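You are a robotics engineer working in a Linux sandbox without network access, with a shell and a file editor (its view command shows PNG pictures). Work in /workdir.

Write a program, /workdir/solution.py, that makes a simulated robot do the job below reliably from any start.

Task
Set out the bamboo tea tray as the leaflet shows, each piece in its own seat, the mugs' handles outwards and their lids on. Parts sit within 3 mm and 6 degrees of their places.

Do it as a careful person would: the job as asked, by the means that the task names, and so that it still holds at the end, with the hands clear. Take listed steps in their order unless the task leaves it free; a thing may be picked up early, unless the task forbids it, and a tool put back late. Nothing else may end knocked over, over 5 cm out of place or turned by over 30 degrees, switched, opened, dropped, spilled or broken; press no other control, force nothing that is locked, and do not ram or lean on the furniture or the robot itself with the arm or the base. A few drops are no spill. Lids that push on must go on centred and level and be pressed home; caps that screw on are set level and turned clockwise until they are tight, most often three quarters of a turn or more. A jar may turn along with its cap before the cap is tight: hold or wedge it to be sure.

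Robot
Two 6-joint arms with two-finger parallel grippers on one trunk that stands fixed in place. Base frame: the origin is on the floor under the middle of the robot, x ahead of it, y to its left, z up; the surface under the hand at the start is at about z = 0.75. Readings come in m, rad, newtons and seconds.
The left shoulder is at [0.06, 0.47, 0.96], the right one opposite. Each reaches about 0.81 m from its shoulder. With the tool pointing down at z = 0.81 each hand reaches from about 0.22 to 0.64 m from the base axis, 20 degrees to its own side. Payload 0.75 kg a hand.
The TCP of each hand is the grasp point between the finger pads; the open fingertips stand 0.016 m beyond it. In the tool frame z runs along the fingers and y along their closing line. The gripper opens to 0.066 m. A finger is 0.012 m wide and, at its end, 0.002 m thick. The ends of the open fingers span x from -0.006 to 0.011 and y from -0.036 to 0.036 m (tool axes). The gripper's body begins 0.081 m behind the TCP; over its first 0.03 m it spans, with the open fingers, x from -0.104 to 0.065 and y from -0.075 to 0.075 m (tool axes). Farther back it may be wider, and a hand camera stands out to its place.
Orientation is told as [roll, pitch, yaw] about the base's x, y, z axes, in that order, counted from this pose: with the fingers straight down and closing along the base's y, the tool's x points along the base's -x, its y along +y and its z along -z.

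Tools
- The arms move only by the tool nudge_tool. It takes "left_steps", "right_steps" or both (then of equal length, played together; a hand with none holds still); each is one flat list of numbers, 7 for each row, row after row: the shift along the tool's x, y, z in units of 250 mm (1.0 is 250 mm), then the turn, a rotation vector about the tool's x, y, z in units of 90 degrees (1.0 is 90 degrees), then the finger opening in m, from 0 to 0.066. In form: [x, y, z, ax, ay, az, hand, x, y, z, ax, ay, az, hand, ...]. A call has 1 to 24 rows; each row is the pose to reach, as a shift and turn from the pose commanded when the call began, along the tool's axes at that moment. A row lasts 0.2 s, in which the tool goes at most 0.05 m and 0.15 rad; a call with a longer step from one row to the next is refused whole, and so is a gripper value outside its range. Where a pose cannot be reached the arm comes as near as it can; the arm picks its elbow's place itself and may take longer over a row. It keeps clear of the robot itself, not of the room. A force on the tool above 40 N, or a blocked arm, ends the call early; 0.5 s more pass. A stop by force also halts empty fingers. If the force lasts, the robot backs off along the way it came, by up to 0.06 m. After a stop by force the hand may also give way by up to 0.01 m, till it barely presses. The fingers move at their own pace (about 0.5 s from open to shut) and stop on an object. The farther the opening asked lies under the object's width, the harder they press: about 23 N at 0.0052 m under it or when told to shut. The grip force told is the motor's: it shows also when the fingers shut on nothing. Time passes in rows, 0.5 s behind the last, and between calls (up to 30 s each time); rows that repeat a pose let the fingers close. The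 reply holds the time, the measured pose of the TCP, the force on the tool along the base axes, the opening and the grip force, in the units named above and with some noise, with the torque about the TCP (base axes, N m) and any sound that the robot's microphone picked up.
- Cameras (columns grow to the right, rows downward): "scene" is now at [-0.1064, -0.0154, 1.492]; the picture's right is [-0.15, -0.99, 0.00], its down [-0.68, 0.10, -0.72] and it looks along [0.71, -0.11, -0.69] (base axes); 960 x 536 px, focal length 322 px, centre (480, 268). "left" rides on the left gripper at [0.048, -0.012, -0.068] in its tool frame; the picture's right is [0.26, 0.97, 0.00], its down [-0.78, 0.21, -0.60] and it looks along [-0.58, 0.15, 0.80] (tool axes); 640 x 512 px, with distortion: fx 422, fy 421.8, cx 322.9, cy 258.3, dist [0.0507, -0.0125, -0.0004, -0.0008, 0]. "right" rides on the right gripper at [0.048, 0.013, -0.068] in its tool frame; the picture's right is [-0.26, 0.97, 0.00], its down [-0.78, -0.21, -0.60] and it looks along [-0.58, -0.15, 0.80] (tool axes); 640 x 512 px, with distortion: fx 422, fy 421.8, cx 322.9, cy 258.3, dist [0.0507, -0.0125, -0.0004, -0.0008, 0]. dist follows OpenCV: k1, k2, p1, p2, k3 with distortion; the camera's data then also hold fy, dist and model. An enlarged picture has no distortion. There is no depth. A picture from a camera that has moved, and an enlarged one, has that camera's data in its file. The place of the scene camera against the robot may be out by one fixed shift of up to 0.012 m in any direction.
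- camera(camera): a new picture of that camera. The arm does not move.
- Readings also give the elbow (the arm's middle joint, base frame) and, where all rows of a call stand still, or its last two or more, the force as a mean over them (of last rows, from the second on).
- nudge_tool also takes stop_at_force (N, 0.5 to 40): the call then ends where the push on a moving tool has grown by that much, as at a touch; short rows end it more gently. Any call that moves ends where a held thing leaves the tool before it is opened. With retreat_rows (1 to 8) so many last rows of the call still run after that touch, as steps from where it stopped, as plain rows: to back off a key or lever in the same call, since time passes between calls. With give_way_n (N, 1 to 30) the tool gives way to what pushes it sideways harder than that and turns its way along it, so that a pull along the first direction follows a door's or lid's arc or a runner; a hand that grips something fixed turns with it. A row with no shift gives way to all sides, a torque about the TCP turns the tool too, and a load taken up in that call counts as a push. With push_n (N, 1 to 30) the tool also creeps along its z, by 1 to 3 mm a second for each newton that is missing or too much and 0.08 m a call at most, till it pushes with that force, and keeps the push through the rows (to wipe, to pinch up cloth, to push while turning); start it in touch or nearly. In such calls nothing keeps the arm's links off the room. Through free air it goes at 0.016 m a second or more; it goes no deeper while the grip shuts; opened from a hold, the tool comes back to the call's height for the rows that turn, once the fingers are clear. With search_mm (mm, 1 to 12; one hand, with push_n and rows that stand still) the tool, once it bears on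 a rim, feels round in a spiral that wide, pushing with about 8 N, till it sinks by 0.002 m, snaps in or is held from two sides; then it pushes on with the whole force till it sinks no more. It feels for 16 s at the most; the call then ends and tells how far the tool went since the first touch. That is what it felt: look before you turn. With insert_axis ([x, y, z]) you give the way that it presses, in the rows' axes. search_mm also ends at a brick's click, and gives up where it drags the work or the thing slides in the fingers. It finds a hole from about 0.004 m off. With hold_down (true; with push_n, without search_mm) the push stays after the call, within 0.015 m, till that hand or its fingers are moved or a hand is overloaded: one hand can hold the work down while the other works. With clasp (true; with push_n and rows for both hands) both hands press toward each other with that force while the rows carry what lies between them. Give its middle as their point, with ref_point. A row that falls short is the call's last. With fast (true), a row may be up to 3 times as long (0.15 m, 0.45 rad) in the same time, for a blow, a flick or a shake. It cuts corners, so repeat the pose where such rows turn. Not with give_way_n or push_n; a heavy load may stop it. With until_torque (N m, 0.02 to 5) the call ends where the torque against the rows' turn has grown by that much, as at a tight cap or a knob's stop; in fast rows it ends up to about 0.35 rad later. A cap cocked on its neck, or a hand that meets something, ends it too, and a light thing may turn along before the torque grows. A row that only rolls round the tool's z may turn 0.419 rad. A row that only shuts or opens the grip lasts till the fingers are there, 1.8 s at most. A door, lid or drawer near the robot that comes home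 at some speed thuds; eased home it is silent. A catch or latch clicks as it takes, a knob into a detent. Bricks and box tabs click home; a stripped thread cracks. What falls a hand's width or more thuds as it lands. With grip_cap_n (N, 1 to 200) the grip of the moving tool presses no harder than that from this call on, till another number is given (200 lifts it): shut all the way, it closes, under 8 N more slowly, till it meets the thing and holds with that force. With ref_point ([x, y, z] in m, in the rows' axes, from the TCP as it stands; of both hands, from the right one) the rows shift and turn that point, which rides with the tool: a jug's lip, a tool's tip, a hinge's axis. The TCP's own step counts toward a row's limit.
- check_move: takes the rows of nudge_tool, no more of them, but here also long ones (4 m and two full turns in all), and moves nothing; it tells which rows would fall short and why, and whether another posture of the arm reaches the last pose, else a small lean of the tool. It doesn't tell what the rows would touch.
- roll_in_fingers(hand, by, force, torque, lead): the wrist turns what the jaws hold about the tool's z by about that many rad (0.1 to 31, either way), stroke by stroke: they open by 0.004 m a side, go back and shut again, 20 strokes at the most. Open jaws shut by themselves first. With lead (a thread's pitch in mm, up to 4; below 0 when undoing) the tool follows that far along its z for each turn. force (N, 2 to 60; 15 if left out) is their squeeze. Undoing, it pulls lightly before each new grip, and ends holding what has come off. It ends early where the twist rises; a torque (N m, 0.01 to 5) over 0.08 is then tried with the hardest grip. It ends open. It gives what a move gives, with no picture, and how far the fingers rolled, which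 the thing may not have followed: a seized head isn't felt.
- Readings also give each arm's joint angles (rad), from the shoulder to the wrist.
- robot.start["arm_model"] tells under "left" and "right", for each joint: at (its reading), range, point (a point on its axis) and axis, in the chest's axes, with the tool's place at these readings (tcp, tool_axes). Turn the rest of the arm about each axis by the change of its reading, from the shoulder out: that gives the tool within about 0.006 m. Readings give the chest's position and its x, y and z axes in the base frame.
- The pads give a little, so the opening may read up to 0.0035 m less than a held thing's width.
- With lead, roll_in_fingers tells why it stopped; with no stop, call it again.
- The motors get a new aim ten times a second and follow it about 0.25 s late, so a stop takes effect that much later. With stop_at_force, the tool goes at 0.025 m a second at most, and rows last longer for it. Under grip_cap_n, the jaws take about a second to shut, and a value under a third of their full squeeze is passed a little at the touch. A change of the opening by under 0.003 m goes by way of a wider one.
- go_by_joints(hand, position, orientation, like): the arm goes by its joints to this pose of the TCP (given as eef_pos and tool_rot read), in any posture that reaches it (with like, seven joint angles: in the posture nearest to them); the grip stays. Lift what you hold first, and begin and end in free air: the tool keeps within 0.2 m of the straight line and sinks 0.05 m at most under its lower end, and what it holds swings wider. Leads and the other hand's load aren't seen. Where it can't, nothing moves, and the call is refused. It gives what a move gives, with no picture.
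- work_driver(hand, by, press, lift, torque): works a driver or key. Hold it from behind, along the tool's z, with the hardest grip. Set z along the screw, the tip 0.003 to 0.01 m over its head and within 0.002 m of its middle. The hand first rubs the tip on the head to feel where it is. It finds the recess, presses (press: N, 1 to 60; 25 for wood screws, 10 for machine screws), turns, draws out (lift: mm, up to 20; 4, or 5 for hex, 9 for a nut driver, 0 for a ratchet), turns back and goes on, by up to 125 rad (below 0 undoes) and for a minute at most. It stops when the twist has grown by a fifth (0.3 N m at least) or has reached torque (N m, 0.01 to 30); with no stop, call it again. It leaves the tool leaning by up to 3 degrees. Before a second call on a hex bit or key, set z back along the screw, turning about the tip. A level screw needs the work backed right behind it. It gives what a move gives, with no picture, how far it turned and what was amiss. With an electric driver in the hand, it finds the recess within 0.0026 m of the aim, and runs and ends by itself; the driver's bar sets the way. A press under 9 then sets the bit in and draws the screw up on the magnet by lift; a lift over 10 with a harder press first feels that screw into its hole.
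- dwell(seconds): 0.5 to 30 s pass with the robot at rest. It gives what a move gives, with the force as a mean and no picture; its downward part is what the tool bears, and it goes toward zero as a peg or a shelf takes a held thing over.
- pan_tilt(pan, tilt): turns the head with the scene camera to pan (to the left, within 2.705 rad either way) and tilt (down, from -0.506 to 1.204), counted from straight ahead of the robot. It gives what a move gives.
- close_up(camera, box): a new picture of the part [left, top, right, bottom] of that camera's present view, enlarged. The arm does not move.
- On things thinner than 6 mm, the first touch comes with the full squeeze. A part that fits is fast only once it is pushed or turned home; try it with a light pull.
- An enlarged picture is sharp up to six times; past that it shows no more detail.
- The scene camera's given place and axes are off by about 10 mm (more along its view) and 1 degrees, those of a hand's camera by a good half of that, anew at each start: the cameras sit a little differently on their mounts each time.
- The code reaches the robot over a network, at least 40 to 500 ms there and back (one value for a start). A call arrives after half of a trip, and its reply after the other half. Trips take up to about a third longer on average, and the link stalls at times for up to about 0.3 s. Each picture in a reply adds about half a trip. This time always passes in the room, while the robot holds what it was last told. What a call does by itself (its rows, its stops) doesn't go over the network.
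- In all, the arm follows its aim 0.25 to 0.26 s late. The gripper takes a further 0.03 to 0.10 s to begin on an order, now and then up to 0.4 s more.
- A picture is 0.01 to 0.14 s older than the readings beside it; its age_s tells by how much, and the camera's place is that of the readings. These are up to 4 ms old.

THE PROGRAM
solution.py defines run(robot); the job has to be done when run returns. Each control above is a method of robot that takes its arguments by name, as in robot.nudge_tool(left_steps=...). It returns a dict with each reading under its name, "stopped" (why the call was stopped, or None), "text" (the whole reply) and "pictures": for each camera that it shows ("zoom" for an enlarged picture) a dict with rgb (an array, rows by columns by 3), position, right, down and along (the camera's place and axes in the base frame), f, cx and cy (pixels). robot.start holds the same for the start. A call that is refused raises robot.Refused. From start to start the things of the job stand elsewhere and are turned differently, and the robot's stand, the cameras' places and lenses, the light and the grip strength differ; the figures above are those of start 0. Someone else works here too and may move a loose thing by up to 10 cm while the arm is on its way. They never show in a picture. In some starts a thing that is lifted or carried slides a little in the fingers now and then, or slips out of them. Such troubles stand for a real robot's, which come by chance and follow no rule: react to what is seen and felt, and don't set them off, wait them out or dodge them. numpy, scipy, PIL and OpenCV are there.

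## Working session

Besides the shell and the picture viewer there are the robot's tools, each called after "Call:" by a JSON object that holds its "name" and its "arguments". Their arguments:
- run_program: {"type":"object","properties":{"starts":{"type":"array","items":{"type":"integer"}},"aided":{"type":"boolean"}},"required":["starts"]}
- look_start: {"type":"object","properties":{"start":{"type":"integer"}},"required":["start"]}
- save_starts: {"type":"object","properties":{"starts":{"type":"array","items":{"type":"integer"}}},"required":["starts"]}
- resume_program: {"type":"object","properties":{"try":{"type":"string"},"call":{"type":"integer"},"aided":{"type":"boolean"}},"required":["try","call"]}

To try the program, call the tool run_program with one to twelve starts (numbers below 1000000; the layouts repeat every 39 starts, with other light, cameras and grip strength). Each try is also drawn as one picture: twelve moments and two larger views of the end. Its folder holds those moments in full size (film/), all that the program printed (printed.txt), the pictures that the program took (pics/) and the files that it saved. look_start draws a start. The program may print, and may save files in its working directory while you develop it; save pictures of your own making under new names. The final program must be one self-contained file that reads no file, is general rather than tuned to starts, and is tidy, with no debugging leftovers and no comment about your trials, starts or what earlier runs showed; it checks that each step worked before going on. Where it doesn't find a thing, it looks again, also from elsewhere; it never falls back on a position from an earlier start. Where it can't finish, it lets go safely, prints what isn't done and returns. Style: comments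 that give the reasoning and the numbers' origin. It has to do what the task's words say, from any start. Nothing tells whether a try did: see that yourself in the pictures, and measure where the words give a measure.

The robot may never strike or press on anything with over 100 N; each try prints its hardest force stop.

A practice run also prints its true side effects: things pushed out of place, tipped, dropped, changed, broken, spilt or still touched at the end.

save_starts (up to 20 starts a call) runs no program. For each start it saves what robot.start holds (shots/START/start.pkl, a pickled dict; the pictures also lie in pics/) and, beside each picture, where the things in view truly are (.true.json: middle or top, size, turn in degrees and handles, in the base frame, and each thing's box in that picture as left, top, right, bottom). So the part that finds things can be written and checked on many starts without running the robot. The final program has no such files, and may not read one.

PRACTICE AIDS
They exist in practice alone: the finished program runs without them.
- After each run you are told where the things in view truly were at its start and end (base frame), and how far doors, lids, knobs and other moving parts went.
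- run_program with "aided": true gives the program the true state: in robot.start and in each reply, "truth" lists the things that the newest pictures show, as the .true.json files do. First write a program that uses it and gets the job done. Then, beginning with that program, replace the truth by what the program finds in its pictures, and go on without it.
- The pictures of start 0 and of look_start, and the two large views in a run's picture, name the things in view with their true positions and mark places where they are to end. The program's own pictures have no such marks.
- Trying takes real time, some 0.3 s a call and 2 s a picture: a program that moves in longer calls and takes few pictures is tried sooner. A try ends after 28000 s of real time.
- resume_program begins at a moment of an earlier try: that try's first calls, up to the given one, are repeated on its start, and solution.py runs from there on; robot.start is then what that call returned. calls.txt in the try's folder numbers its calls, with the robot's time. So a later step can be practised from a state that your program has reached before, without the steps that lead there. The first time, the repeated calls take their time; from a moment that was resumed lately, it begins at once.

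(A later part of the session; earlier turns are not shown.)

```bash
cd /workdir && wc -l src/*.py exp/*.py && cat build.sh
```

```text
   106 src/a_geom.py
   161 src/c_mesh.py
   250 src/c_things.py
   344 src/d_view.py
    79 src/e_kin.py
   193 src/f_belief.py
   212 src/g_search.py
   217 src/h_scene.py
   201 src/i_arm.py
   170 src/j_grips.py
   236 src/k_route.py
   381 src/l_job.py
    51 exp/ba.py
    67 exp/base0.py
    16 exp/crop.py
    36 exp/dev.py
    22 exp/fit_arm.py
    32 exp/fit_finger.py
    33 exp/fit_pieces.py
    23 exp/fit_tray.py
    98 exp/hooks.py
     4 exp/mode.py
     8 exp/mont.py
    20 exp/pcrop.py
     5 exp/rect.py
    61 exp/shapes0.py
    18 exp/t_chart.py
    45 exp/t_colour.py
    29 exp/t_hand.py
    34 exp/t_search.py
    26 exp/t_true.py
  3178 total
#!/bin/sh
# build.sh dev|final : joins src/*.py into solution.py (dev adds the logging hooks)
cd /workdir
if [ "$1" = final ]; then cat src/*.py > solution.py; else
  (echo "import os; os.environ.update(OMP_NUM_THREADS='1',OPENBLAS_NUM_THREADS='1')"; cat src/*.py exp/hooks.py) > solution.py; fi
python3 -c "compile(open('/workdir/solution.py').read(),'s','exec')" && wc -l solution.py
```

View /workdir/tmp/a.png

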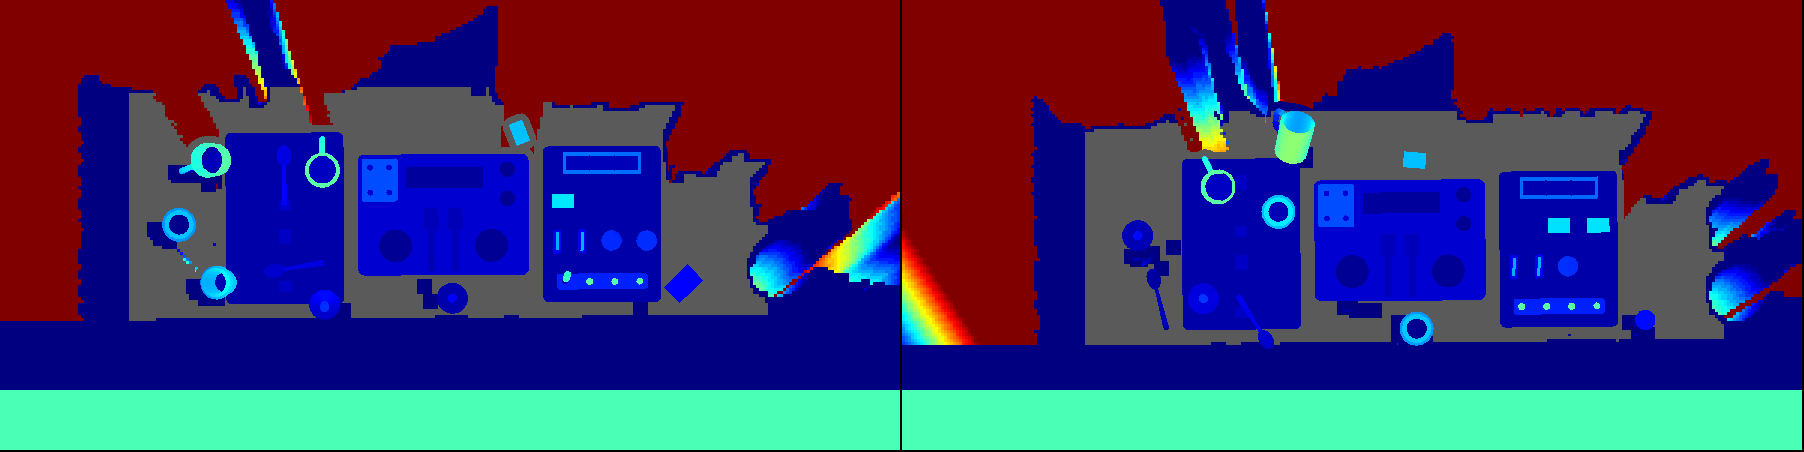

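```bash
cd /workdir && cat src/a_geom.py src/c_things.py
```

```text
import collections
import contextlib
import functools
import itertools

import cv2
import numpy as np
from scipy.spatial import Delaunay
from scipy.spatial.transform import Rotation

MM = 0.001
DEG = np.pi / 180
X, Y, Z = np.eye(3)
TABLE_Z = 0.75
SIDES = ("left", "right")


# --------------------------------------------------------------------------
# Rigid motions.  A pose is a 4x4 matrix; a twist is (turn, shift) in the base
# frame, so that a point p moves by turn x p + shift.
# --------------------------------------------------------------------------

def turn(vector):
    return cv2.Rodrigues(np.asarray(vector, float))[0]


def turn_vector(rot):
    return Rotation.from_matrix(rot).as_rotvec()


def turn_angle(a, b):
    """The angle between the orientations of two poses."""
    return float(np.arccos(np.clip((np.sum(a[:3, :3] * b[:3, :3]) - 1) / 2, -1, 1)))


def pose_of(rot=None, pos=None):
    pose = np.eye(4)
    if rot is not None:
        pose[:3, :3] = rot
    if pos is not None:
        pose[:3, 3] = pos
    return pose


def inv(pose):
    out = np.zeros_like(pose)
    out[..., :3, :3] = np.swapaxes(pose[..., :3, :3], -1, -2)
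    out[..., :3, 3] = -np.einsum("...ij,...j->...i", out[..., :3, :3], pose[..., :3, 3])
    out[..., 3, 3] = 1
    return out


def apply(pose, points):
    return points @ pose[:3, :3].T + pose[:3, 3]


def shifted(pose, shift):
    out = pose.copy()
    out[..., :3, 3] += shift
    return out


def small_pose(six):
    """The pose of a turn (first three numbers) and a shift (last three)."""
    return pose_of(turn(six[:3]), six[3:])


def six_of(pose):
    return np.concatenate([turn_vector(pose[:3, :3]), pose[:3, 3]])


def between(a, b, part):
    """The pose at that part of the straight way from a to b."""
    rot = a[:3, :3] @ turn(part * turn_vector(a[:3, :3].T @ b[:3, :3]))
    return pose_of(rot, a[:3, 3] + part * (b[:3, 3] - a[:3, 3]))


def skew(v):
    return np.array([[0, -v[2], v[1]], [v[2], 0, -v[0]], [-v[1], v[0], 0]])


def twist_map(pose):
    """Maps a small turn and shift along a pose's own axes to a base twist."""
    rot = pose[:3, :3]
    out = np.zeros((6, 6))
    out[:3, :3] = out[3:, 3:] = rot
    out[3:, :3] = skew(pose[:3, 3]) @ rot
    return out


def unit(v):
    return v / (np.linalg.norm(v, axis=-1, keepdims=True) + 1e-12)


def wrapped(angle):
    return (angle + np.pi) % (2 * np.pi) - np.pi


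def upright_turn(axis):
    """The least turn that brings an axis onto the vertical."""
    cross = np.cross(axis, Z)
    if np.linalg.norm(cross) < 1e-6:
        return np.eye(3) if axis[2] > 0 else turn(np.pi * X)
    return turn(unit(cross) * np.arccos(np.clip(axis[2], -1, 1)))


# --------------------------------------------------------------------------
# The things of the job.  Sizes are in mm and were measured by fitting these
# models to enlarged camera pictures; colours are those of a lit, level face.
# Each frame has its origin in the middle of the foot and z up.
# --------------------------------------------------------------------------

COUNTER = (64, 56, 42)
BAMBOO = (128, 103, 60)
FELT = (74, 100, 114)
WOOD = (98, 54, 33)
CHINA = (170, 166, 155)
STEEL = (115, 113, 108)
FOIL = (46, 83, 137)
RED, YELLOW, GREEN = (135, 46, 40), (169, 130, 36), (53, 106, 58)
BLACK = (22, 22, 21)

TRAY_TOP, BLOCK_TOP, MAT_TOP = 16, 40, 8
STICK_HOLES = [(95, 108), (95, 146), (45, 108), (45, 146)]
MILK_POCKETS = [(90, -128), (32, -128)]
MUG_POCKETS = [(-62, 96), (-62, -96)]
ORGANISER_POCKET = (75, -3)
SPOON_GROOVES = (24, -24)
DIVIDER_GROOVES = (25, -25)
RACK_HOLES = [(-114.5, y) for y in (75, 25, -25, -75)]
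DIVIDER_SLOTS = [(-34.5, 90), (-34.5, 40)]


def dimmed(colour):
    return tuple(0.8 * c for c in colour)


def box(low, high):
    """A solid for the distance checks: (is round, middle, half sizes)."""
    low, high = np.array(low) * MM, np.array(high) * MM
    return False, (low + high) / 2, (high - low) / 2


def ring(inner, outer, low, high, x=0, y=0):
    """An upright tube; its half sizes are half the wall, the wall's radius and half the height."""
    inner = inner or -outer
    return (True, np.array([x, y, (low + high) / 2]) * MM,
            np.array([outer - inner, outer + inner, high - low]) * MM / 2)


class Kind:
    """What the things of one sort share.

    spins: how many turns about its z leave it alike (0 for a round thing).
    rests: the axes of its own that can point up when it lies loose.
    twins: turns that leave it so nearly alike that each has to be tried on a picture.
    """

    def __init__(self, name, patches, solids, colours, spins=1, rests=(Z,), mass=0.02, twins=()):
        self.name, self.solids, self.colours = name, solids, colours
        self.spins, self.rests, self.mass = spins, [unit(np.array(r, float)) for r in rests], mass
        self.mesh = Mesh(patches, valleys=name == "lid")
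        self.skin = self.mesh.surface_points(max(5 * MM, self.mesh.radius / 7))
        self.girth = np.median(np.ptp(self.mesh.bounds, axis=0))
        self.is_board = self.girth > 0.2
        # The share of its edges that a picture usually confirms; things hide part of a board.
        self.usual = 0.65 if self.is_board else 0.85
        self.plain = 0.25 if name == "divider" else 0.5  # edge-on, a divider shows little colour
        self.twins = [pose_of(turn(angle * DEG * Z)) for angle in twins]

    def likes(self, count=24):
        """The turns in its own frame that leave it alike."""
        angles = np.linspace(0, 2 * np.pi, self.spins or count, endpoint=False)
        return np.array([pose_of(turn(a * Z)) for a in angles])

    def apart(self, a, b):
        """The angle between two orientations, leaving out the turns that change nothing."""
        if self.spins == 0:
            return float(np.arccos(np.clip(a[:3, 2] @ b[:3, 2], -1, 1)))
        return min(turn_angle(a[:3, :3] @ like[:3, :3], b) for like in self.likes())

    def aligned(self, pose, like):
        """The same thing in the same place, with its frame turned as nearly like another as can be."""
        relative = pose[:3, :3].T @ like[:3, :3]
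        angle = np.arctan2(relative[1, 0] - relative[0, 1], relative[0, 0] + relative[1, 1])
        if self.spins:
            angle = np.round(angle * self.spins / (2 * np.pi)) * 2 * np.pi / self.spins
        return pose @ pose_of(turn(angle * Z))


def tray_kind():
    groove = np.array([(-114, -8.3), (-32, -8.3), (-32, -15.2), (14, -15.2),
                       (14, 15.2), (-32, 15.2), (-32, 8.3), (-114, 8.3)])
    pockets = ([(circle(x, y, 34), 4) for x, y in MUG_POCKETS]
               + [(circle(x, y, 16.4, 28), 4) for x, y in MILK_POCKETS]
               + [(groove + [0, y], 11) for y in SPOON_GROOVES]
               + [(oblong(*ORGANISER_POCKET, 44, 156), 6)])
    patches = slab(oblong(0, 0, 240, 340, 12), 0, TRAY_TOP, BAMBOO, pockets, 19.3)
    patches += slab(oblong(70, 127, 84, 70, 4), TRAY_TOP, BLOCK_TOP, BAMBOO,
                    [(circle(x, y, 6.8, 20), TRAY_TOP + 1) for x, y in STICK_HOLES], 19.3)
    return Kind("tray", patches, [box((-120, -170, 0), (120, 170, TRAY_TOP)),
                                  box((28, 92, 0), (112, 162, BLOCK_TOP))], [BAMBOO])


def left_mat_kind():
    patches = slab(oblong(0, 0, 340, 234.5, 10), 0, MAT_TOP, FELT, step=500)
    solids = [box((-170, -117, 0), (170, 117, MAT_TOP))]
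    for x, length in ((123, 28), (24.5, 20), (-37.5, 28), (-136, 20)):  # rests for the spoons
        patches += slab(oblong(x, 0, length, 23, 1), MAT_TOP, 14, FELT, step=500)
        solids.append(box((x - length / 2, -11.5, 0), (x + length / 2, 11.5, 14)))
    return Kind("left mat", patches, solids, [FELT])


def right_mat_kind():
    patches = slab(oblong(0, 0, 310, 234.5, 10), 0, MAT_TOP, FELT, step=500)
    patches += slab(oblong(-114.5, 0, 30, 180, 5), MAT_TOP, 32, FELT,
                    [(circle(x, y, 6.8, 20), MAT_TOP + 1) for x, y in RACK_HOLES], 19.3)
    solids = [box((-155, -117, 0), (155, 117, MAT_TOP)), box((-130, -90, 0), (-99, 90, 32))]
    for x, y in DIVIDER_SLOTS:
        patches += slab(oblong(x, y, 46, 14.5, 2), MAT_TOP, 22, FELT,
                        [(oblong(x, y, 35, 5), MAT_TOP + 1)], 9.3)
        solids.append(box((x - 23, y - 7.5, 0), (x + 23, y + 7.5, 22)))
    return Kind("right mat", patches, solids, [FELT])


def stick_kind(name, colour):
    profile = [(4.7, 0), (6, 3), (6, 82), (4.7, 85)]
    return Kind(name, turned(profile, colour, 20), [ring(0, 6, 0, 85)], [colour], 0, (Z, X), 0.005)


def organiser_kind():
    side = [(15, -73)]
    for y in sorted(DIVIDER_GROOVES):
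        side += [(15, y - 2.5), (17.5, y - 2.5), (17.5, y + 2.5), (15, y + 2.5)]
    side = np.array(side + [(15, 73)])
    patches = slab(oblong(0, 0, 42, 154), 0, 40, WOOD, [(np.vstack([side, -side]), 4)], 7.3)
    solids = [box((15, -77, 0), (21, 77, 40)), box((-21, -77, 0), (-15, 77, 40)),
              box((-21, 73, 0), (21, 77, 40)), box((-21, -77, 0), (21, -73, 40)),
              box((-21, -77, 0), (21, 77, 4))]
    return Kind("organiser", patches, solids, [WOOD], 2, (Z, X, -Z), 0.08)


def cuboid_kind(name, size, colour, rests):
    low, high = (-size[0] / 2, -size[1] / 2, 0), (size[0] / 2, size[1] / 2, size[2])
    return Kind(name, block(low, high, colour), [box(low, high)], [colour], 2, rests)


def milk_kind():
    profile = [(13.8, 0), (14.7, 1), (17.4, 25.2), (19.5, 25.2), (19.5, 26)]
    return Kind("milk", turned(profile, [CHINA, CHINA, FOIL, FOIL], 28),
                [ring(0, 15.5, 0, 13), ring(0, 17, 13, 25), ring(0, 19.5, 24.5, 26)],
                [FOIL, CHINA], 0, (Z, (0.98, 0, 0.19), -Z), 0.015)


def mug_kind():
    bend = np.linspace(0, np.pi / 2, 5)
    handle = ([(31, 21.3)] + [(45.4 + 16.6 * np.sin(a), 41 - 16.6 * np.cos(a)) for a in bend]
              + [(50 + 12 * np.cos(a), 58.3 + 12 * np.sin(a)) for a in bend] + [(32, 70.3)])
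    profile = [(28.3, 0), (31.9, 3.6), (34, 85), (30, 85), (28, 5)]
    patches = turned(profile, [CHINA] * 3 + [dimmed(CHINA)]) + tube(handle, 4.9, CHINA)
    solids = [ring(29.7, 33.8, 55, 85), ring(28.5, 33, 0, 55), ring(0, 31, 0, 5),
              box((33, -5, 18), (67, 5, 75))]
    return Kind("mug", patches, solids, [CHINA], 1, (Z, Y, -Z), 0.22, range(20, 360, 20))


def spoon_kind():
    def rim(scale, z):
        return at_height(circle(0, 0, scale, 28) * [20, 12.9] + [42, 0], z)

    def section(x, half, top):
        return np.array([(x, -half, top - 3), (x, half, top - 3), (x, half, top), (x, -half, top)])

    shine = (150, 148, 140)
    patches = lofted([rim(0.3, 0), rim(0.75, 2.6), rim(1, 6.4)], shine)
    patches += lofted([section(-61.5, 4.1, 3), section(-56, 5, 3.3), section(6.7, 2.6, 11.3),
                       section(23, 2.7, 7.3)], shine)
    solids = [box((22, -12, 1), (62, 12, 6.4)), box((-25, -3.3, 5), (22, 3.3, 11)),
              box((-62, -5, 0), (-25, 5, 7))]
    return Kind("spoon", patches, solids, [CHINA], 1, (Z, -Z))


def infuser_kind():
    profile = [(21.8, 0), (24, 2.3), (28, 52), (33, 52), (33, 54.5), (28, 54.5), (28, 64),
               (24.5, 64), (21, 3)]
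    patches = turned(profile, [dimmed(STEEL)] * 3 + [STEEL] * 4 + [dimmed(STEEL)])
    solids = [ring(24.5, 28, 30, 64), ring(22, 26, 0, 30), ring(0, 24, 0, 3), ring(26, 33, 52, 55.5)]
    return Kind("infuser", patches, solids, [CHINA], 0, (Z, (0.985, 0, 0.17), -Z), 0.05)


def lid_kind():
    profile = [(23, 0), (23, 5), (30, 5), (30, 10.1), (28.7, 11.4), (8, 11.4), (8, 26), (6, 28)]
    patches = turned(profile, [WOOD, WOOD, dimmed(WOOD), WOOD, WOOD, dimmed(WOOD), WOOD])
    solids = [ring(0, 23, 0, 5), ring(0, 30, 5, 11.4), ring(0, 8, 11, 28)]
    return Kind("lid", patches, solids, [WOOD], 0, (Z, (0.6, 0, -0.8)), 0.025)


KINDS = {kind.name: kind for kind in (
    tray_kind(), left_mat_kind(), right_mat_kind(), organiser_kind(), milk_kind(), mug_kind(),
    spoon_kind(), infuser_kind(), lid_kind(),
    stick_kind("sugar stick", CHINA), stick_kind("coffee stick", WOOD),
    cuboid_kind("divider", (34, 4, 52), BAMBOO, (Y,)),
    cuboid_kind("red carton", (27, 43, 64), RED, (Z, X, Y)),
    cuboid_kind("yellow carton", (27, 43, 64), YELLOW, (Z, X, Y)),
    cuboid_kind("green carton", (27, 43, 64), GREEN, (Z, X, Y)))}


def distances(solids, points):
    """From each point to the nearest of some solids; negative inside."""
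    nearest = np.full(len(points), np.inf)
    for is_round, middle, half in solids:
        local = points - middle
        if is_round:
            over = np.column_stack([np.abs(np.hypot(local[:, 0], local[:, 1]) - half[1]) - half[0],
                                    np.abs(local[:, 2]) - half[2]])
        else:
            over = np.abs(local) - half
        outside = np.linalg.norm(np.maximum(over, 0), axis=1)
        nearest = np.minimum(nearest, outside + np.minimum(over.max(axis=1), 0))
    return nearest


# --------------------------------------------------------------------------
# The hand, in mm along the tool's axes, fitted to its outline in the pictures.
# --------------------------------------------------------------------------

# Sections of a finger: z, its span in x, and its inner and outer face counted
# from half the opening.  The inner face slopes by 6 degrees, so the tips grip.
FINGER = [(-47, -25.4, 24.6, 7.0, 26.6), (-30, -18.8, 17.7, 4.9, 23.1),
          (-10, -11.3, 14.0, 2.7, 14.0), (17.2, -1.2, 8.7, 0.0, 1.6)]
FINGER_ROOT = ((-28, 7, -66), (33, 28, -46))
PAD = np.array([3.7, 0, 14]) * MM  # where the tips bear on what they hold
WIDE_OPEN = 66 * MM
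HAND_BLOCKS = [((-26, -77, -100), (22, 77, -66)),  # rail
               ((-42, -35, -140), (30, 35, -93)),  # motor
               ((-108, -23, -136), (-40, 23, -92)),  # unused camera housing
               ((-36, -36, -235), (36, 36, -140))]  # wrist
CAMERA_BLOCK = ((22, -2, -92), (68, 28, -64))  # on the right hand; mirrored on the left


def finger_patches():
    return lofted([np.array([(a, inner, z), (b, inner, z), (b, outer, z), (a, outer, z)])
                   for z, a, b, inner, outer in FINGER], BLACK)


def both_fingers(patches, opening):
    return [patch for sign in (1, -1) for patch in
            moved(patches, np.diag([1, sign, 1]), (0, sign * opening / 2 / MM, 0))]


def hand_patches(side):
    camera = moved(block(*CAMERA_BLOCK, BLACK), np.diag([1, 1 if side == "right" else -1, 1]))
    return [patch for low, high in HAND_BLOCKS for patch in block(low, high, BLACK)] + camera


HANDS = {side: Mesh(hand_patches(side)) for side in SIDES}
LIMB = Mesh(block((-42, -42, -40), (42, 42, 340), BLACK))  # upper arm or forearm, from its joint on
```

```bash
cd /workdir && cat src/i_arm.py src/j_grips.py src/e_kin.py
```

```text
# --------------------------------------------------------------------------
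# Moving an arm.  Paths are laid out in joint readings, and each joint is aimed
# beyond its goal by as much as weight and friction will hold it back.
# --------------------------------------------------------------------------

class Trouble(Exception):
    """A step did not go as planned; the scene has to be looked at anew."""


class Lag:
    """How far each joint comes to rest from its aim: a sag, less a band along the way it moved.

    Both grow with the weight's torque.  The usual values (mrad, and mrad per N m) are from
    stepping each joint to and fro; they are refined after every move through free air.
    """

    USUAL = np.array([[0, 0, 2.5, 0], [1.1, 3.28, 8, 1.55], [-2, 2.4, 3, 1.8],
                      [0, 10, 3, 5], [-1, 9, 3.5, 5], [0, 20, 4.5, 0]]) * 1e-3
    SPREAD = 0.2 * np.abs(USUAL) + [1e-3, 0, 3e-4, 0]
    DRIFT = np.array([0.2, 0.7, 0.5, 0.3, 0.3, 0.3]) * 1e-3  # what the model misses, per 0.2 rad

    def __init__(self):
        self.values = self.USUAL.copy()
        self.cov = self.SPREAD[:, None] ** 2 * np.eye(4)

    @staticmethod
    def terms(torques, ways):
        return np.column_stack([np.ones(6), torques, -ways, -ways * np.abs(torques)])

    def at(self, torques, ways):
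        return np.sum(self.terms(torques, ways) * self.values, axis=1)

    def learn(self, torques, ways, lag, travel):
        self.cov[:, [0, 2], [0, 2]] += self.DRIFT[:, None] ** 2 * min(travel / 0.2 + 0.1, 2)
        terms = self.terms(torques, ways) * np.abs(ways)[:, None]
        carried = np.einsum("jab,jb->ja", self.cov, terms)
        gain = carried / (np.sum(carried * terms, axis=1) + (1.5 * self.DRIFT + 4e-4) ** 2)[:, None]
        self.values += gain * np.clip(lag - self.at(torques, ways), -0.006, 0.006)[:, None]
        self.cov -= gain[:, :, None] * carried[:, None]


def read_joints(reading, side):
    """Joint angles from both readings, whose noise (0.6 mrad; 1 mrad and 0.3 mm) is independent."""
    joints = np.array(reading[side + "_joint angles"])[[0, 1, 3, 4, 5, 6]] * READING_SIGN[side]
    return blended(side, joints, read_pose(reading, side), np.repeat([1e-3, 0.3 * MM], 3))


def blended(side, joints, pose, noise):
    tool, axes, places = chain(side, joints)
    slopes = np.linalg.solve(twist_map(tool), joint_twists(axes, places)) / noise[:, None]
    miss = six_of(inv(tool) @ pose) / noise
    return joints + np.linalg.solve(slopes.T @ slopes + np.eye(6) / 6e-4 ** 2, slopes.T @ miss)


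@functools.lru_cache(maxsize=8)
def finger_mesh(opening):
    return Mesh(both_fingers(finger_patches(), opening))


@functools.lru_cache(maxsize=8)
def finger_root_mesh(opening):
    return Mesh(both_fingers(block(*FINGER_ROOT, BLACK), opening))


class Arm:
    # Joint changes that move the fingertips by under 0.2 mm are not worth the friction's scatter.
    DEADBAND = np.array([0.4, 0.6, 0.5, 1.2, 1.0, 2.0]) * 1e-3
    TRAVEL, APPROACH, CREEP = 30 * MM, 10 * MM, 2.5 * MM  # per row of 0.2 s

    def __init__(self, robot, belief, side):
        self.robot, self.side = robot, side
        self.linkage = Linkage(belief, side, read_joints(robot.start, side))
        self.mount = inv(chain(side, self.joints)[0]) @ told_pose(robot.start["pictures"][side])
        self.camera = Frame(belief)
        self.camera.put(self.pose @ self.mount, spreads(0.6 * DEG, 5 * MM), self.linkage)
        self.lag = Lag()
        self.aim = self.joints  # what the motors were last told, as joint angles
        self.opening = self.width = WIDE_OPEN  # as asked, and as read
        self.held, self.held_width = None, 0.0

    @property
    def joints(self):
        return self.linkage.joints

    @property
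    def pose(self):
        return self.linkage.pose

    def fingers(self):
        return Body(finger_mesh(round(max(self.width, 0), 4)), self.pose)

    def veils(self):
        """The arm's parts, as far as they hide things."""
        parts = [Body(HANDS[self.side], self.pose, True),
                 Body(finger_root_mesh(round(self.width, 3)), self.pose, True)]
        for start, end in zip(self.linkage.places[1:3], self.linkage.places[2:4]):
            parts.append(Body(LIMB, pose_of(upright_turn(unit(end - start)).T, start), True))
        return parts + [self.fingers()]

    def read(self, reply):
        self.linkage.note(read_joints(reply, self.side))
        self.width = reply[self.side + "_width"]

    def view(self):
        """A picture from the hand; its told place is the freshest and finest reading."""
        picture = self.robot.camera(camera=self.side)["pictures"][self.side]
        told = told_pose(picture) @ inv(self.mount)
        self.linkage.note(blended(self.side, self.joints, told, np.repeat([1e-4, 0.03 * MM], 3)))
        return View(picture, self.camera)

    def jump(self, joints):
        """Goes through free air by the robot's own path, after which the aim is exactly known."""
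        pose = chain(self.side, joints)[0]
        angles = Rotation.from_matrix(pose[:3, :3] @ FINGERS_DOWN).as_euler("xyz")
        reply = self.robot.go_by_joints(
            hand=self.side, position=pose[:3, 3].tolist(), orientation=angles.tolist(),
            like=np.insert(joints * READING_SIGN[self.side], 2, 0).tolist())
        self.aim = joints
        self.read(reply)

    def play(self, aims, **options):
        """Sends aims as rows, cut so that none passes the limits of 0.05 m and 0.15 rad."""
        poses, rows = [chain(self.side, self.aim)[0]], []
        for start, end in zip([self.aim] + aims, aims):
            pose = chain(self.side, end)[0]
            parts = int(max(np.linalg.norm(pose[:3, 3] - poses[-1][:3, 3]) / 0.046,
                            turn_angle(pose, poses[-1]) / 0.135)) + 1
            rows += list(np.linspace(start, end, parts + 1)[1:])
            poses.append(pose)
        while rows:
            back = inv(chain(self.side, self.aim)[0])
            steps = [six_of(back @ chain(self.side, row)[0]) for row in rows[:24]]
            steps = list(itertools.takewhile(lambda step: np.linalg.norm(step[:3]) < 1.5, steps))
            numbers = [float(number) for step in steps for number in
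                       (*step[3:] / 0.25, *step[:3] / (np.pi / 2), self.opening)]
            reply = self.robot.nudge_tool(**{self.side + "_steps": numbers}, **options)
            self.aim, rows = rows[len(steps) - 1], rows[len(steps):]
            self.read(reply)
            if reply["stopped"]:
                self.aim = self.joints  # a stop sets the aim to where the arm is
                raise Trouble(reply["stopped"])
        if self.held and self.width < self.held_width - min(2.5 * MM, 0.6 * self.held_width):
            raise Trouble(f"the {self.held.name} left the {self.side} hand")
        return reply

    def aim_for(self, joints, ways):
        return joints - self.lag.at(weight_torques(*chain(self.side, joints), self.linkage.load), ways)

    def move(self, path, pace, free=True):
        """Passes through some joint readings, and comes to rest on the last.

        A joint that is left straining creeps on for seconds, so the last row takes the strain off.
        """
        points = [self.joints]
        for end in path:
            a, b = chain(self.side, points[-1])[0], chain(self.side, end)[0]
            parts = max(np.linalg.norm(b[:3, 3] - a[:3, 3]) / pace,
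                        max(turn_angle(a, b), np.abs(end - points[-1]).max()) / (4 * pace))
            marks = np.linspace(0, 1, int(parts + 0.9) + 1)[1:]
            if pace > self.APPROACH and len(marks):  # ease out, lest the arm cut the corner
                marks = np.append(marks[:-1], 1 - np.array([0.35, 0.08, 0]) / len(marks))
            points += [points[-1] + mark * (end - points[-1]) for mark in marks]
        points = np.array(points + [path[-1]])
        moving = np.ptp(points, axis=0) > self.DEADBAND
        ways, aims = np.zeros(6), []
        for start, end in zip(points, points[1:]):
            ways = np.where(np.abs(end - start) > 1e-5, np.sign(end - start), ways) * moving
            if not aims and pace <= self.APPROACH:
                aims.append(self.aim_for(start, ways))
            aims.append(self.aim_for(end, ways))
        self.play(aims + aims[-1:] + [self.aim_for(path[-1], np.zeros(6))])
        if free:
            self.lag.learn(self.linkage.torques, ways, self.joints - aims[-1],
                           np.ptp(points, axis=0).max())

    def glide(self, poses, pace, free=True):
        """Takes the hand along straight lines through some true poses."""
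        path, last = [], self.pose
        for pose in poses:
            parts = int(np.linalg.norm(pose[:3, 3] - last[:3, 3]) / min(pace, 15 * MM)
                        + turn_angle(pose, last) / 0.1) + 1
            path += [self.linkage.readings_for(between(last, pose, (k + 1) / parts))[0]
                     for k in range(parts)]
            last = pose
        self.move(path, pace, free)

    def miss(self, pose, point=PAD):
        """From where a point of the hand is to where it would be at a pose."""
        return apply(pose, point) - apply(self.pose, point)

    def settle(self, pose, within, point=PAD):
        """Corrects in small steps till a point of the hand is close enough to its place."""
        for _ in range(3):
            if np.linalg.norm(self.miss(pose, point) * [1, 1, 0.6]) > within:
                self.glide([pose], self.APPROACH)

    def set_fingers(self, opening):
        self.opening = float(np.clip(opening, 0, WIDE_OPEN))
        self.play([self.aim] * 2)


# --------------------------------------------------------------------------
# Grips, and the room that a hand needs.
# --------------------------------------------------------------------------

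def grip_sites(name):
    """Where a piece can be held: point, closing axis, width, depth (all mm) and a cost.

    The depth is how far the fingertips go beyond the point.  Sites cost more the farther
    they lie from the middle of the weight, or the less they leave to hold on to.
    """
    if "stick" in name:
        return [((0, 0, z), X, 12, 3.5, cost)
                for z, cost in ((73, 0), (62, 0.1), (52, 0.4), (42, 0.6), (30, 1))]
    if "carton" in name:
        return ([((0, y, z), X, 27, 5, abs(y) / 40 + cost)
                 for y in (0, 11, -11) for z, cost in ((50, 0), (57, 0.3), (32, 0.3))]
                + [((0, 0, z), Y, 43, 5, cost) for z, cost in ((50, 0.1), (57, 0.4), (32, 0.3))])
    if name == "mug":  # too wide for the jaws: pinched by its wall, clear of the handle
        ways = [turn(angle * DEG * Z) @ X for angle in range(40, 321, 20)]
        return ([(32 * way + (85 - low) * Z, way, 4, 5, cost)
                 for way in ways for low, cost in ((10, 0), (4, 0.8))]
                + [((x, 0, z), Y, 9.8, 4, 2.5) for x, z in ((47, 70.3), (62, 48), (45, 24.5))])
    return {
        "divider": [((x, 0, z), Y, 4, 5, abs(x) / 30 + (45 - z) / 40)
                    for x in (0, 8, -8) for z in (45, 34, 22)]
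                   + [((0, y, 26), X, 34, 3.2, 2) for y in (1.5, -1.5)],
        "organiser": [((0, y, 28), X, 42, 5, abs(y) / 50) for y in (0, 25, -25, 50, -50)]
                     + [((x, 0, 31), X, 6, 5, 0.8) for x in (18, -18)]
                     + [((0, y, 32), Y, 4, 5, 1.5) for y in (75, -75)],
        "milk": [((0, 0, 25.5), X, 39, 7, 0), ((0, 0, 9), X, 31, 3, 1.5)],
        "spoon": [((0, 0, 9), Y, 5.7, 4, 0), ((13, 0, 8.5), Y, 5.3, 3, 0.3),
                  ((-16, 0, 7), Y, 7, 3, 0.5)],
        "infuser": [((0, 0, 60), X, 56, 3.5, 0), ((0, 0, 61), X, 56, 2, 0.5),
                    ((0, 0, 28), X, 52, 4, 1.5)],
        "lid": [((0, 0, 19), X, 16, 4, 0), ((0, 0, 21), X, 16, 3, 0.2), ((0, 0, 8), X, 60, 3, 2)],
    }[name]


FINGER_GAP = 5 * MM  # on each side of a piece; several times the error of a looked-at grip
BODY_POINTS = {side: HANDS[side].surface_points(11 * MM) for side in SIDES}


@functools.cache
def finger_points(opening):
    """Points on both fingers at an opening: dense on the slim ends, sparse on the roots."""
    sections = np.array(FINGER)
    points = []
    for z in (17.2, 14, 10, 5, 0, -6, -12, -20, -28, -37, -47):
        a, b, inner, outer = (np.interp(z, sections[:, 0], column) for column in sections.T[1:])
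        points += [(x, y, z) for x in np.linspace(a, b, 3 if z > -10 else 5) for y in (inner, outer)]
    points += list(itertools.product(*(np.linspace(low, high, count) for low, high, count
                                       in zip(*FINGER_ROOT, (5, 2, 2)))))
    points = np.array(points) * MM + opening / 2 * Y
    return np.vstack([points, points * [1, -1, 1]])


def hand_points(side, opening):
    return np.vstack([finger_points(opening), BODY_POINTS[side]])


def hand_solids(side, opening):
    """Boxes around a hand; the tapering fingers are taken in short lengths."""
    sections, half = np.array(FINGER), opening / 2 / MM
    blocks = [FINGER_ROOT]
    for low, high in itertools.pairwise((-47, -30, -15, -5, 4, 11, 17.2)):
        a, b, _, outer = (np.interp(low, sections[:, 0], column) for column in sections.T[1:])
        blocks.append(((a, 0, low), (b, outer, high)))
    corners = [(np.array(pair) + half * Y) * [1, sign, 1] for pair in blocks for sign in (1, -1)]
    corners += HAND_BLOCKS + [np.array(CAMERA_BLOCK) * [1, 1 if side == "right" else -1, 1]]
    return [box(np.min(pair, axis=0), np.max(pair, axis=0)) for pair in corners]


def spread_over(poses, points):
    """Points carried by each of many poses."""
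    return points @ np.swapaxes(poses[..., :3, :3], -1, -2) + poses[..., None, :3, 3]


class Grips:
    """Tool poses in a piece's frame, with the width between the pads and a cost for each."""

    def __init__(self, poses, widths, costs):
        self.poses, self.widths, self.costs = np.array(poses), np.array(widths), np.array(costs)
        self.openings = np.minimum(self.widths + 2 * FINGER_GAP, WIDE_OPEN).round(4)

    def only(self, chosen):
        return Grips(self.poses[chosen], self.widths[chosen], self.costs[chosen])


@functools.cache
def grips_of(kind):
    """Every site with every lean about its closing axis, as far as the piece leaves room."""
    found = []
    for point, axis, width, depth, cost in grip_sites(kind.name):
        # For a piece that is alike when turned half round, half the leans say all.
        for lean, sign in itertools.product(range(-170 if kind.spins == 1 else 0, 181, 10), (1, -1)):
            along = turn(lean * DEG * axis) @ -Z
            rot = np.column_stack([np.cross(sign * axis, along), sign * axis, along])
            pose = pose_of(rot, (point - rot @ [PAD[0] / MM, 0, FINGER[-1][0] - depth]) * MM)
            if (distances(kind.solids, apply(pose, finger_points(width * MM))).min() > -1 * MM and
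                    distances(kind.solids, apply(pose, BODY_POINTS["left"])).min() > 5 * MM):
                found.append((pose, width * MM, cost))
    return Grips(*zip(*found))


def effort(side, tools, rise=0.0):
    """The cost of tool poses to an arm; infinite unless it reaches them, also lifted by rise."""
    joints, spare = joints_for(side, tools)
    if rise:
        wrist = tools[..., :3, 3] - WRIST_TO_TCP * tools[..., :3, 2] + rise * Z - SHOULDER[side]
        spare = np.minimum(spare, ARM_SPAN - np.linalg.norm(wrist, axis=-1))
    # The limits leave room for the joints' offsets, and keep the wrist from going straight.
    within = np.all((joints > [-1.9, -1.2, 0.3, -1.9, 0.3, -2.85])
                    & (joints < [1.9, 1.15, 2.8, 1.9, 1.85, 2.85]), axis=-1) & (spare > 5 * MM)
    lean = np.arccos(np.clip(-tools[..., 2, 2], -1, 1))
    cost = (0.7 * lean ** 2 + 0.7 * np.maximum(1 - spare / (30 * MM), 0) ** 2
            + 0.02 * joints[..., 5] ** 2 + 0.05 * joints[..., 3] ** 2
            + 0.4 * np.maximum(-tools[..., 2, 0], 0))  # from below, the camera sees less
    return np.where(within & (lean < 85 * DEG), cost, np.inf)


class Terrain:
    """The heights of all that stands on the counter.  What is free here is free from above."""

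    CELL = 2 * MM
    CORNER, SHAPE = np.array([-0.1, -0.9]), (540, 900)
    MARGINS = (1, 2, 4, 9)  # in cells

    def __init__(self, scene, without=()):
        self.heights = np.full(self.SHAPE, TABLE_Z, np.float32)
        faces = []
        for thing in scene.things():
            if thing not in without:
                corners = apply(thing.pose, thing.mesh.points)[thing.mesh.triangles]
                faces.append(corners[thing.mesh.normals @ thing.pose[2, :3] > 0.02])
        faces = np.vstack(faces)
        tops = faces[:, :, 2].max(axis=1)
        outlines = np.round(16 * (faces[:, :, :2] - self.CORNER) / self.CELL).astype(np.int32)
        for face in np.argsort(tops):
            cv2.fillConvexPoly(self.heights, outlines[face, :, ::-1].copy(), tops[face], cv2.LINE_8, 4)
        self.heights = np.maximum(self.heights, scene.clutter)
        self.levels = np.stack([self.heights.ravel()] + [
            cv2.dilate(self.heights, cv2.getStructuringElement(cv2.MORPH_ELLIPSE, (2 * m + 1,) * 2)).ravel()
            for m in self.MARGINS], axis=1)

    @classmethod
    def cells(cls, points):
        index = ((points[..., :2] - cls.CORNER) / cls.CELL + 0.5).astype(int)
        return (index[..., 0].clip(0, cls.SHAPE[0] - 1) * cls.SHAPE[1]
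                + index[..., 1].clip(0, cls.SHAPE[1] - 1))

    def headroom(self, poses, points):
        """How high some points are over the terrain widened by 0, 2, 4, 8 and 18 mm (n x 5)."""
        out = [np.zeros((0, self.levels.shape[1]))]
        for first in range(0, len(poses), 200):
            world = spread_over(poses[first:first + 200], points).astype(np.float32)
            out.append((world[..., 2:] - self.levels[self.cells(world)]).min(axis=1))
        return np.vstack(out)

    def crowding(self, side, tools, opening):
        """The cost of a hand's nearness to things; infinite where it would touch."""
        cost = np.full(len(tools), np.inf)
        fingers = self.headroom(tools, finger_points(opening))
        free = (fingers[:, 0] > -0.7 * MM) & (fingers[:, 1] > -2 * MM)  # tips may graze the floor
        body = self.headroom(tools[free], BODY_POINTS[side])
        near = ((fingers[free, 2:4] < -1 * MM) @ [0.8, 0.3] + 0.3 * (fingers[free, 0] < 1 * MM)
                + (body[:, 3:] < [8 * MM, 15 * MM]) @ [0.7, 0.2])
        cost[free] = np.where(body[:, 2] > 4 * MM, near, np.inf)
        return cost
# --------------------------------------------------------------------------
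# The arms' geometry, from robot.start["arm_model"]: waist, shoulder, elbow,
# forearm roll, wrist pitch and wrist roll.  Here both arms count their angles
# alike; the left arm's readings have the opposite sign at three joints.
# --------------------------------------------------------------------------

SHOULDER = {"left": np.array([0.06, 0.47, 0.96]), "right": np.array([0.06, -0.47, 0.96])}
READING_SIGN = {"left": np.array([-1, 1, 1, -1, 1, -1]), "right": np.ones(6)}
UPPER_ARM = np.array([0.0596, 0.0, 0.30])
FOREARM = 0.30
ARM_SPAN = np.linalg.norm(UPPER_ARM) + FOREARM
WRIST_TO_TCP = 0.1998
FINGERS_DOWN = np.diag([-1.0, 1.0, -1.0])  # the tool's axes at roll, pitch and yaw zero


def about(axis, angles):
    """Rotation matrices about the y (1) or z (2) axis for an array of angles."""
    i, j = (axis + 1) % 3, (axis + 2) % 3
    out = np.zeros(np.shape(angles) + (3, 3))
    out[..., axis, axis] = 1
    out[..., i, i] = out[..., j, j] = np.cos(angles)
    out[..., j, i] = np.sin(angles)
    out[..., i, j] = -out[..., j, i]
    return out


def chain(side, joints):
    """The tool's pose, and each joint's axis and a point on it."""
    rot, place = np.eye(3), SHOULDER[side]
    axes, places = [], []
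    links = (0 * Z, UPPER_ARM, FOREARM * Z, 0 * Z, 0 * Z, WRIST_TO_TCP * Z)
    for angle, axis, link in zip(joints, (2, 1, 1, 2, 1, 2), links):
        axes.append(rot[:, axis])
        places.append(place)
        rot = rot @ about(axis, angle)
        place = place + rot @ link
    return pose_of(rot, place), np.array(axes), np.array(places)


def joint_twists(axes, places):
    """The tool's twist for a turn of each joint (6 x 6)."""
    return np.vstack([axes.T, np.cross(places, axes).T])


def joints_for(side, poses):
    """Joint angles (elbow up, wrist bent down) for tool poses, and the reach to spare."""
    wrist = poses[..., :3, 3] - WRIST_TO_TCP * poses[..., :3, 2] - SHOULDER[side]
    waist = np.arctan2(wrist[..., 1], wrist[..., 0])
    span = np.linalg.norm(wrist, axis=-1)
    upper, crank = np.linalg.norm(UPPER_ARM), np.arctan2(UPPER_ARM[0], UPPER_ARM[2])
    bend = np.arccos(np.clip((span ** 2 - upper ** 2 - FOREARM ** 2) / (2 * upper * FOREARM), -1, 1))
    shoulder = (np.arccos(wrist[..., 2] / span) - crank
                - np.arctan2(FOREARM * np.sin(bend), upper + FOREARM * np.cos(bend)))
    elbow = bend + crank
    rest = np.swapaxes(about(2, waist) @ about(1, shoulder + elbow), -1, -2) @ poses[..., :3, :3]
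    joints = np.stack([waist, shoulder, elbow, np.arctan2(rest[..., 1, 2], rest[..., 0, 2]),
                       np.arccos(np.clip(rest[..., 2, 2], -1, 1)),
                       np.arctan2(rest[..., 2, 1], -rest[..., 2, 0])], axis=-1)
    return joints, ARM_SPAN - span


def weight_torques(tool, axes, places, load=0.0):
    """What the links' weight puts on each joint (N m); masses as on arms of this size."""
    elbow, wrist = places[2], places[3]
    masses = [(0.8, 0.35 * places[1] + 0.65 * elbow, 2), (0.75, 0.35 * elbow + 0.65 * wrist, 4),
              (0.7, tool[:3, 3] - 0.11 * tool[:3, 2] - 0.012 * tool[:3, 0], 6),
              (load, tool[:3, 3], 6)]
    torques = np.zeros(6)
    for mass, point, count in masses:
        arms = point - places[:count]
        torques[:count] += 9.81 * mass * (axes[:count, 1] * arms[:, 0] - axes[:count, 0] * arms[:, 1])
    return torques


def read_pose(reading, side):
    rot = Rotation.from_euler("xyz", reading[side + "_tool_rot"]).as_matrix() @ FINGERS_DOWN
    return pose_of(rot, reading[side + "_eef_pos"])
```

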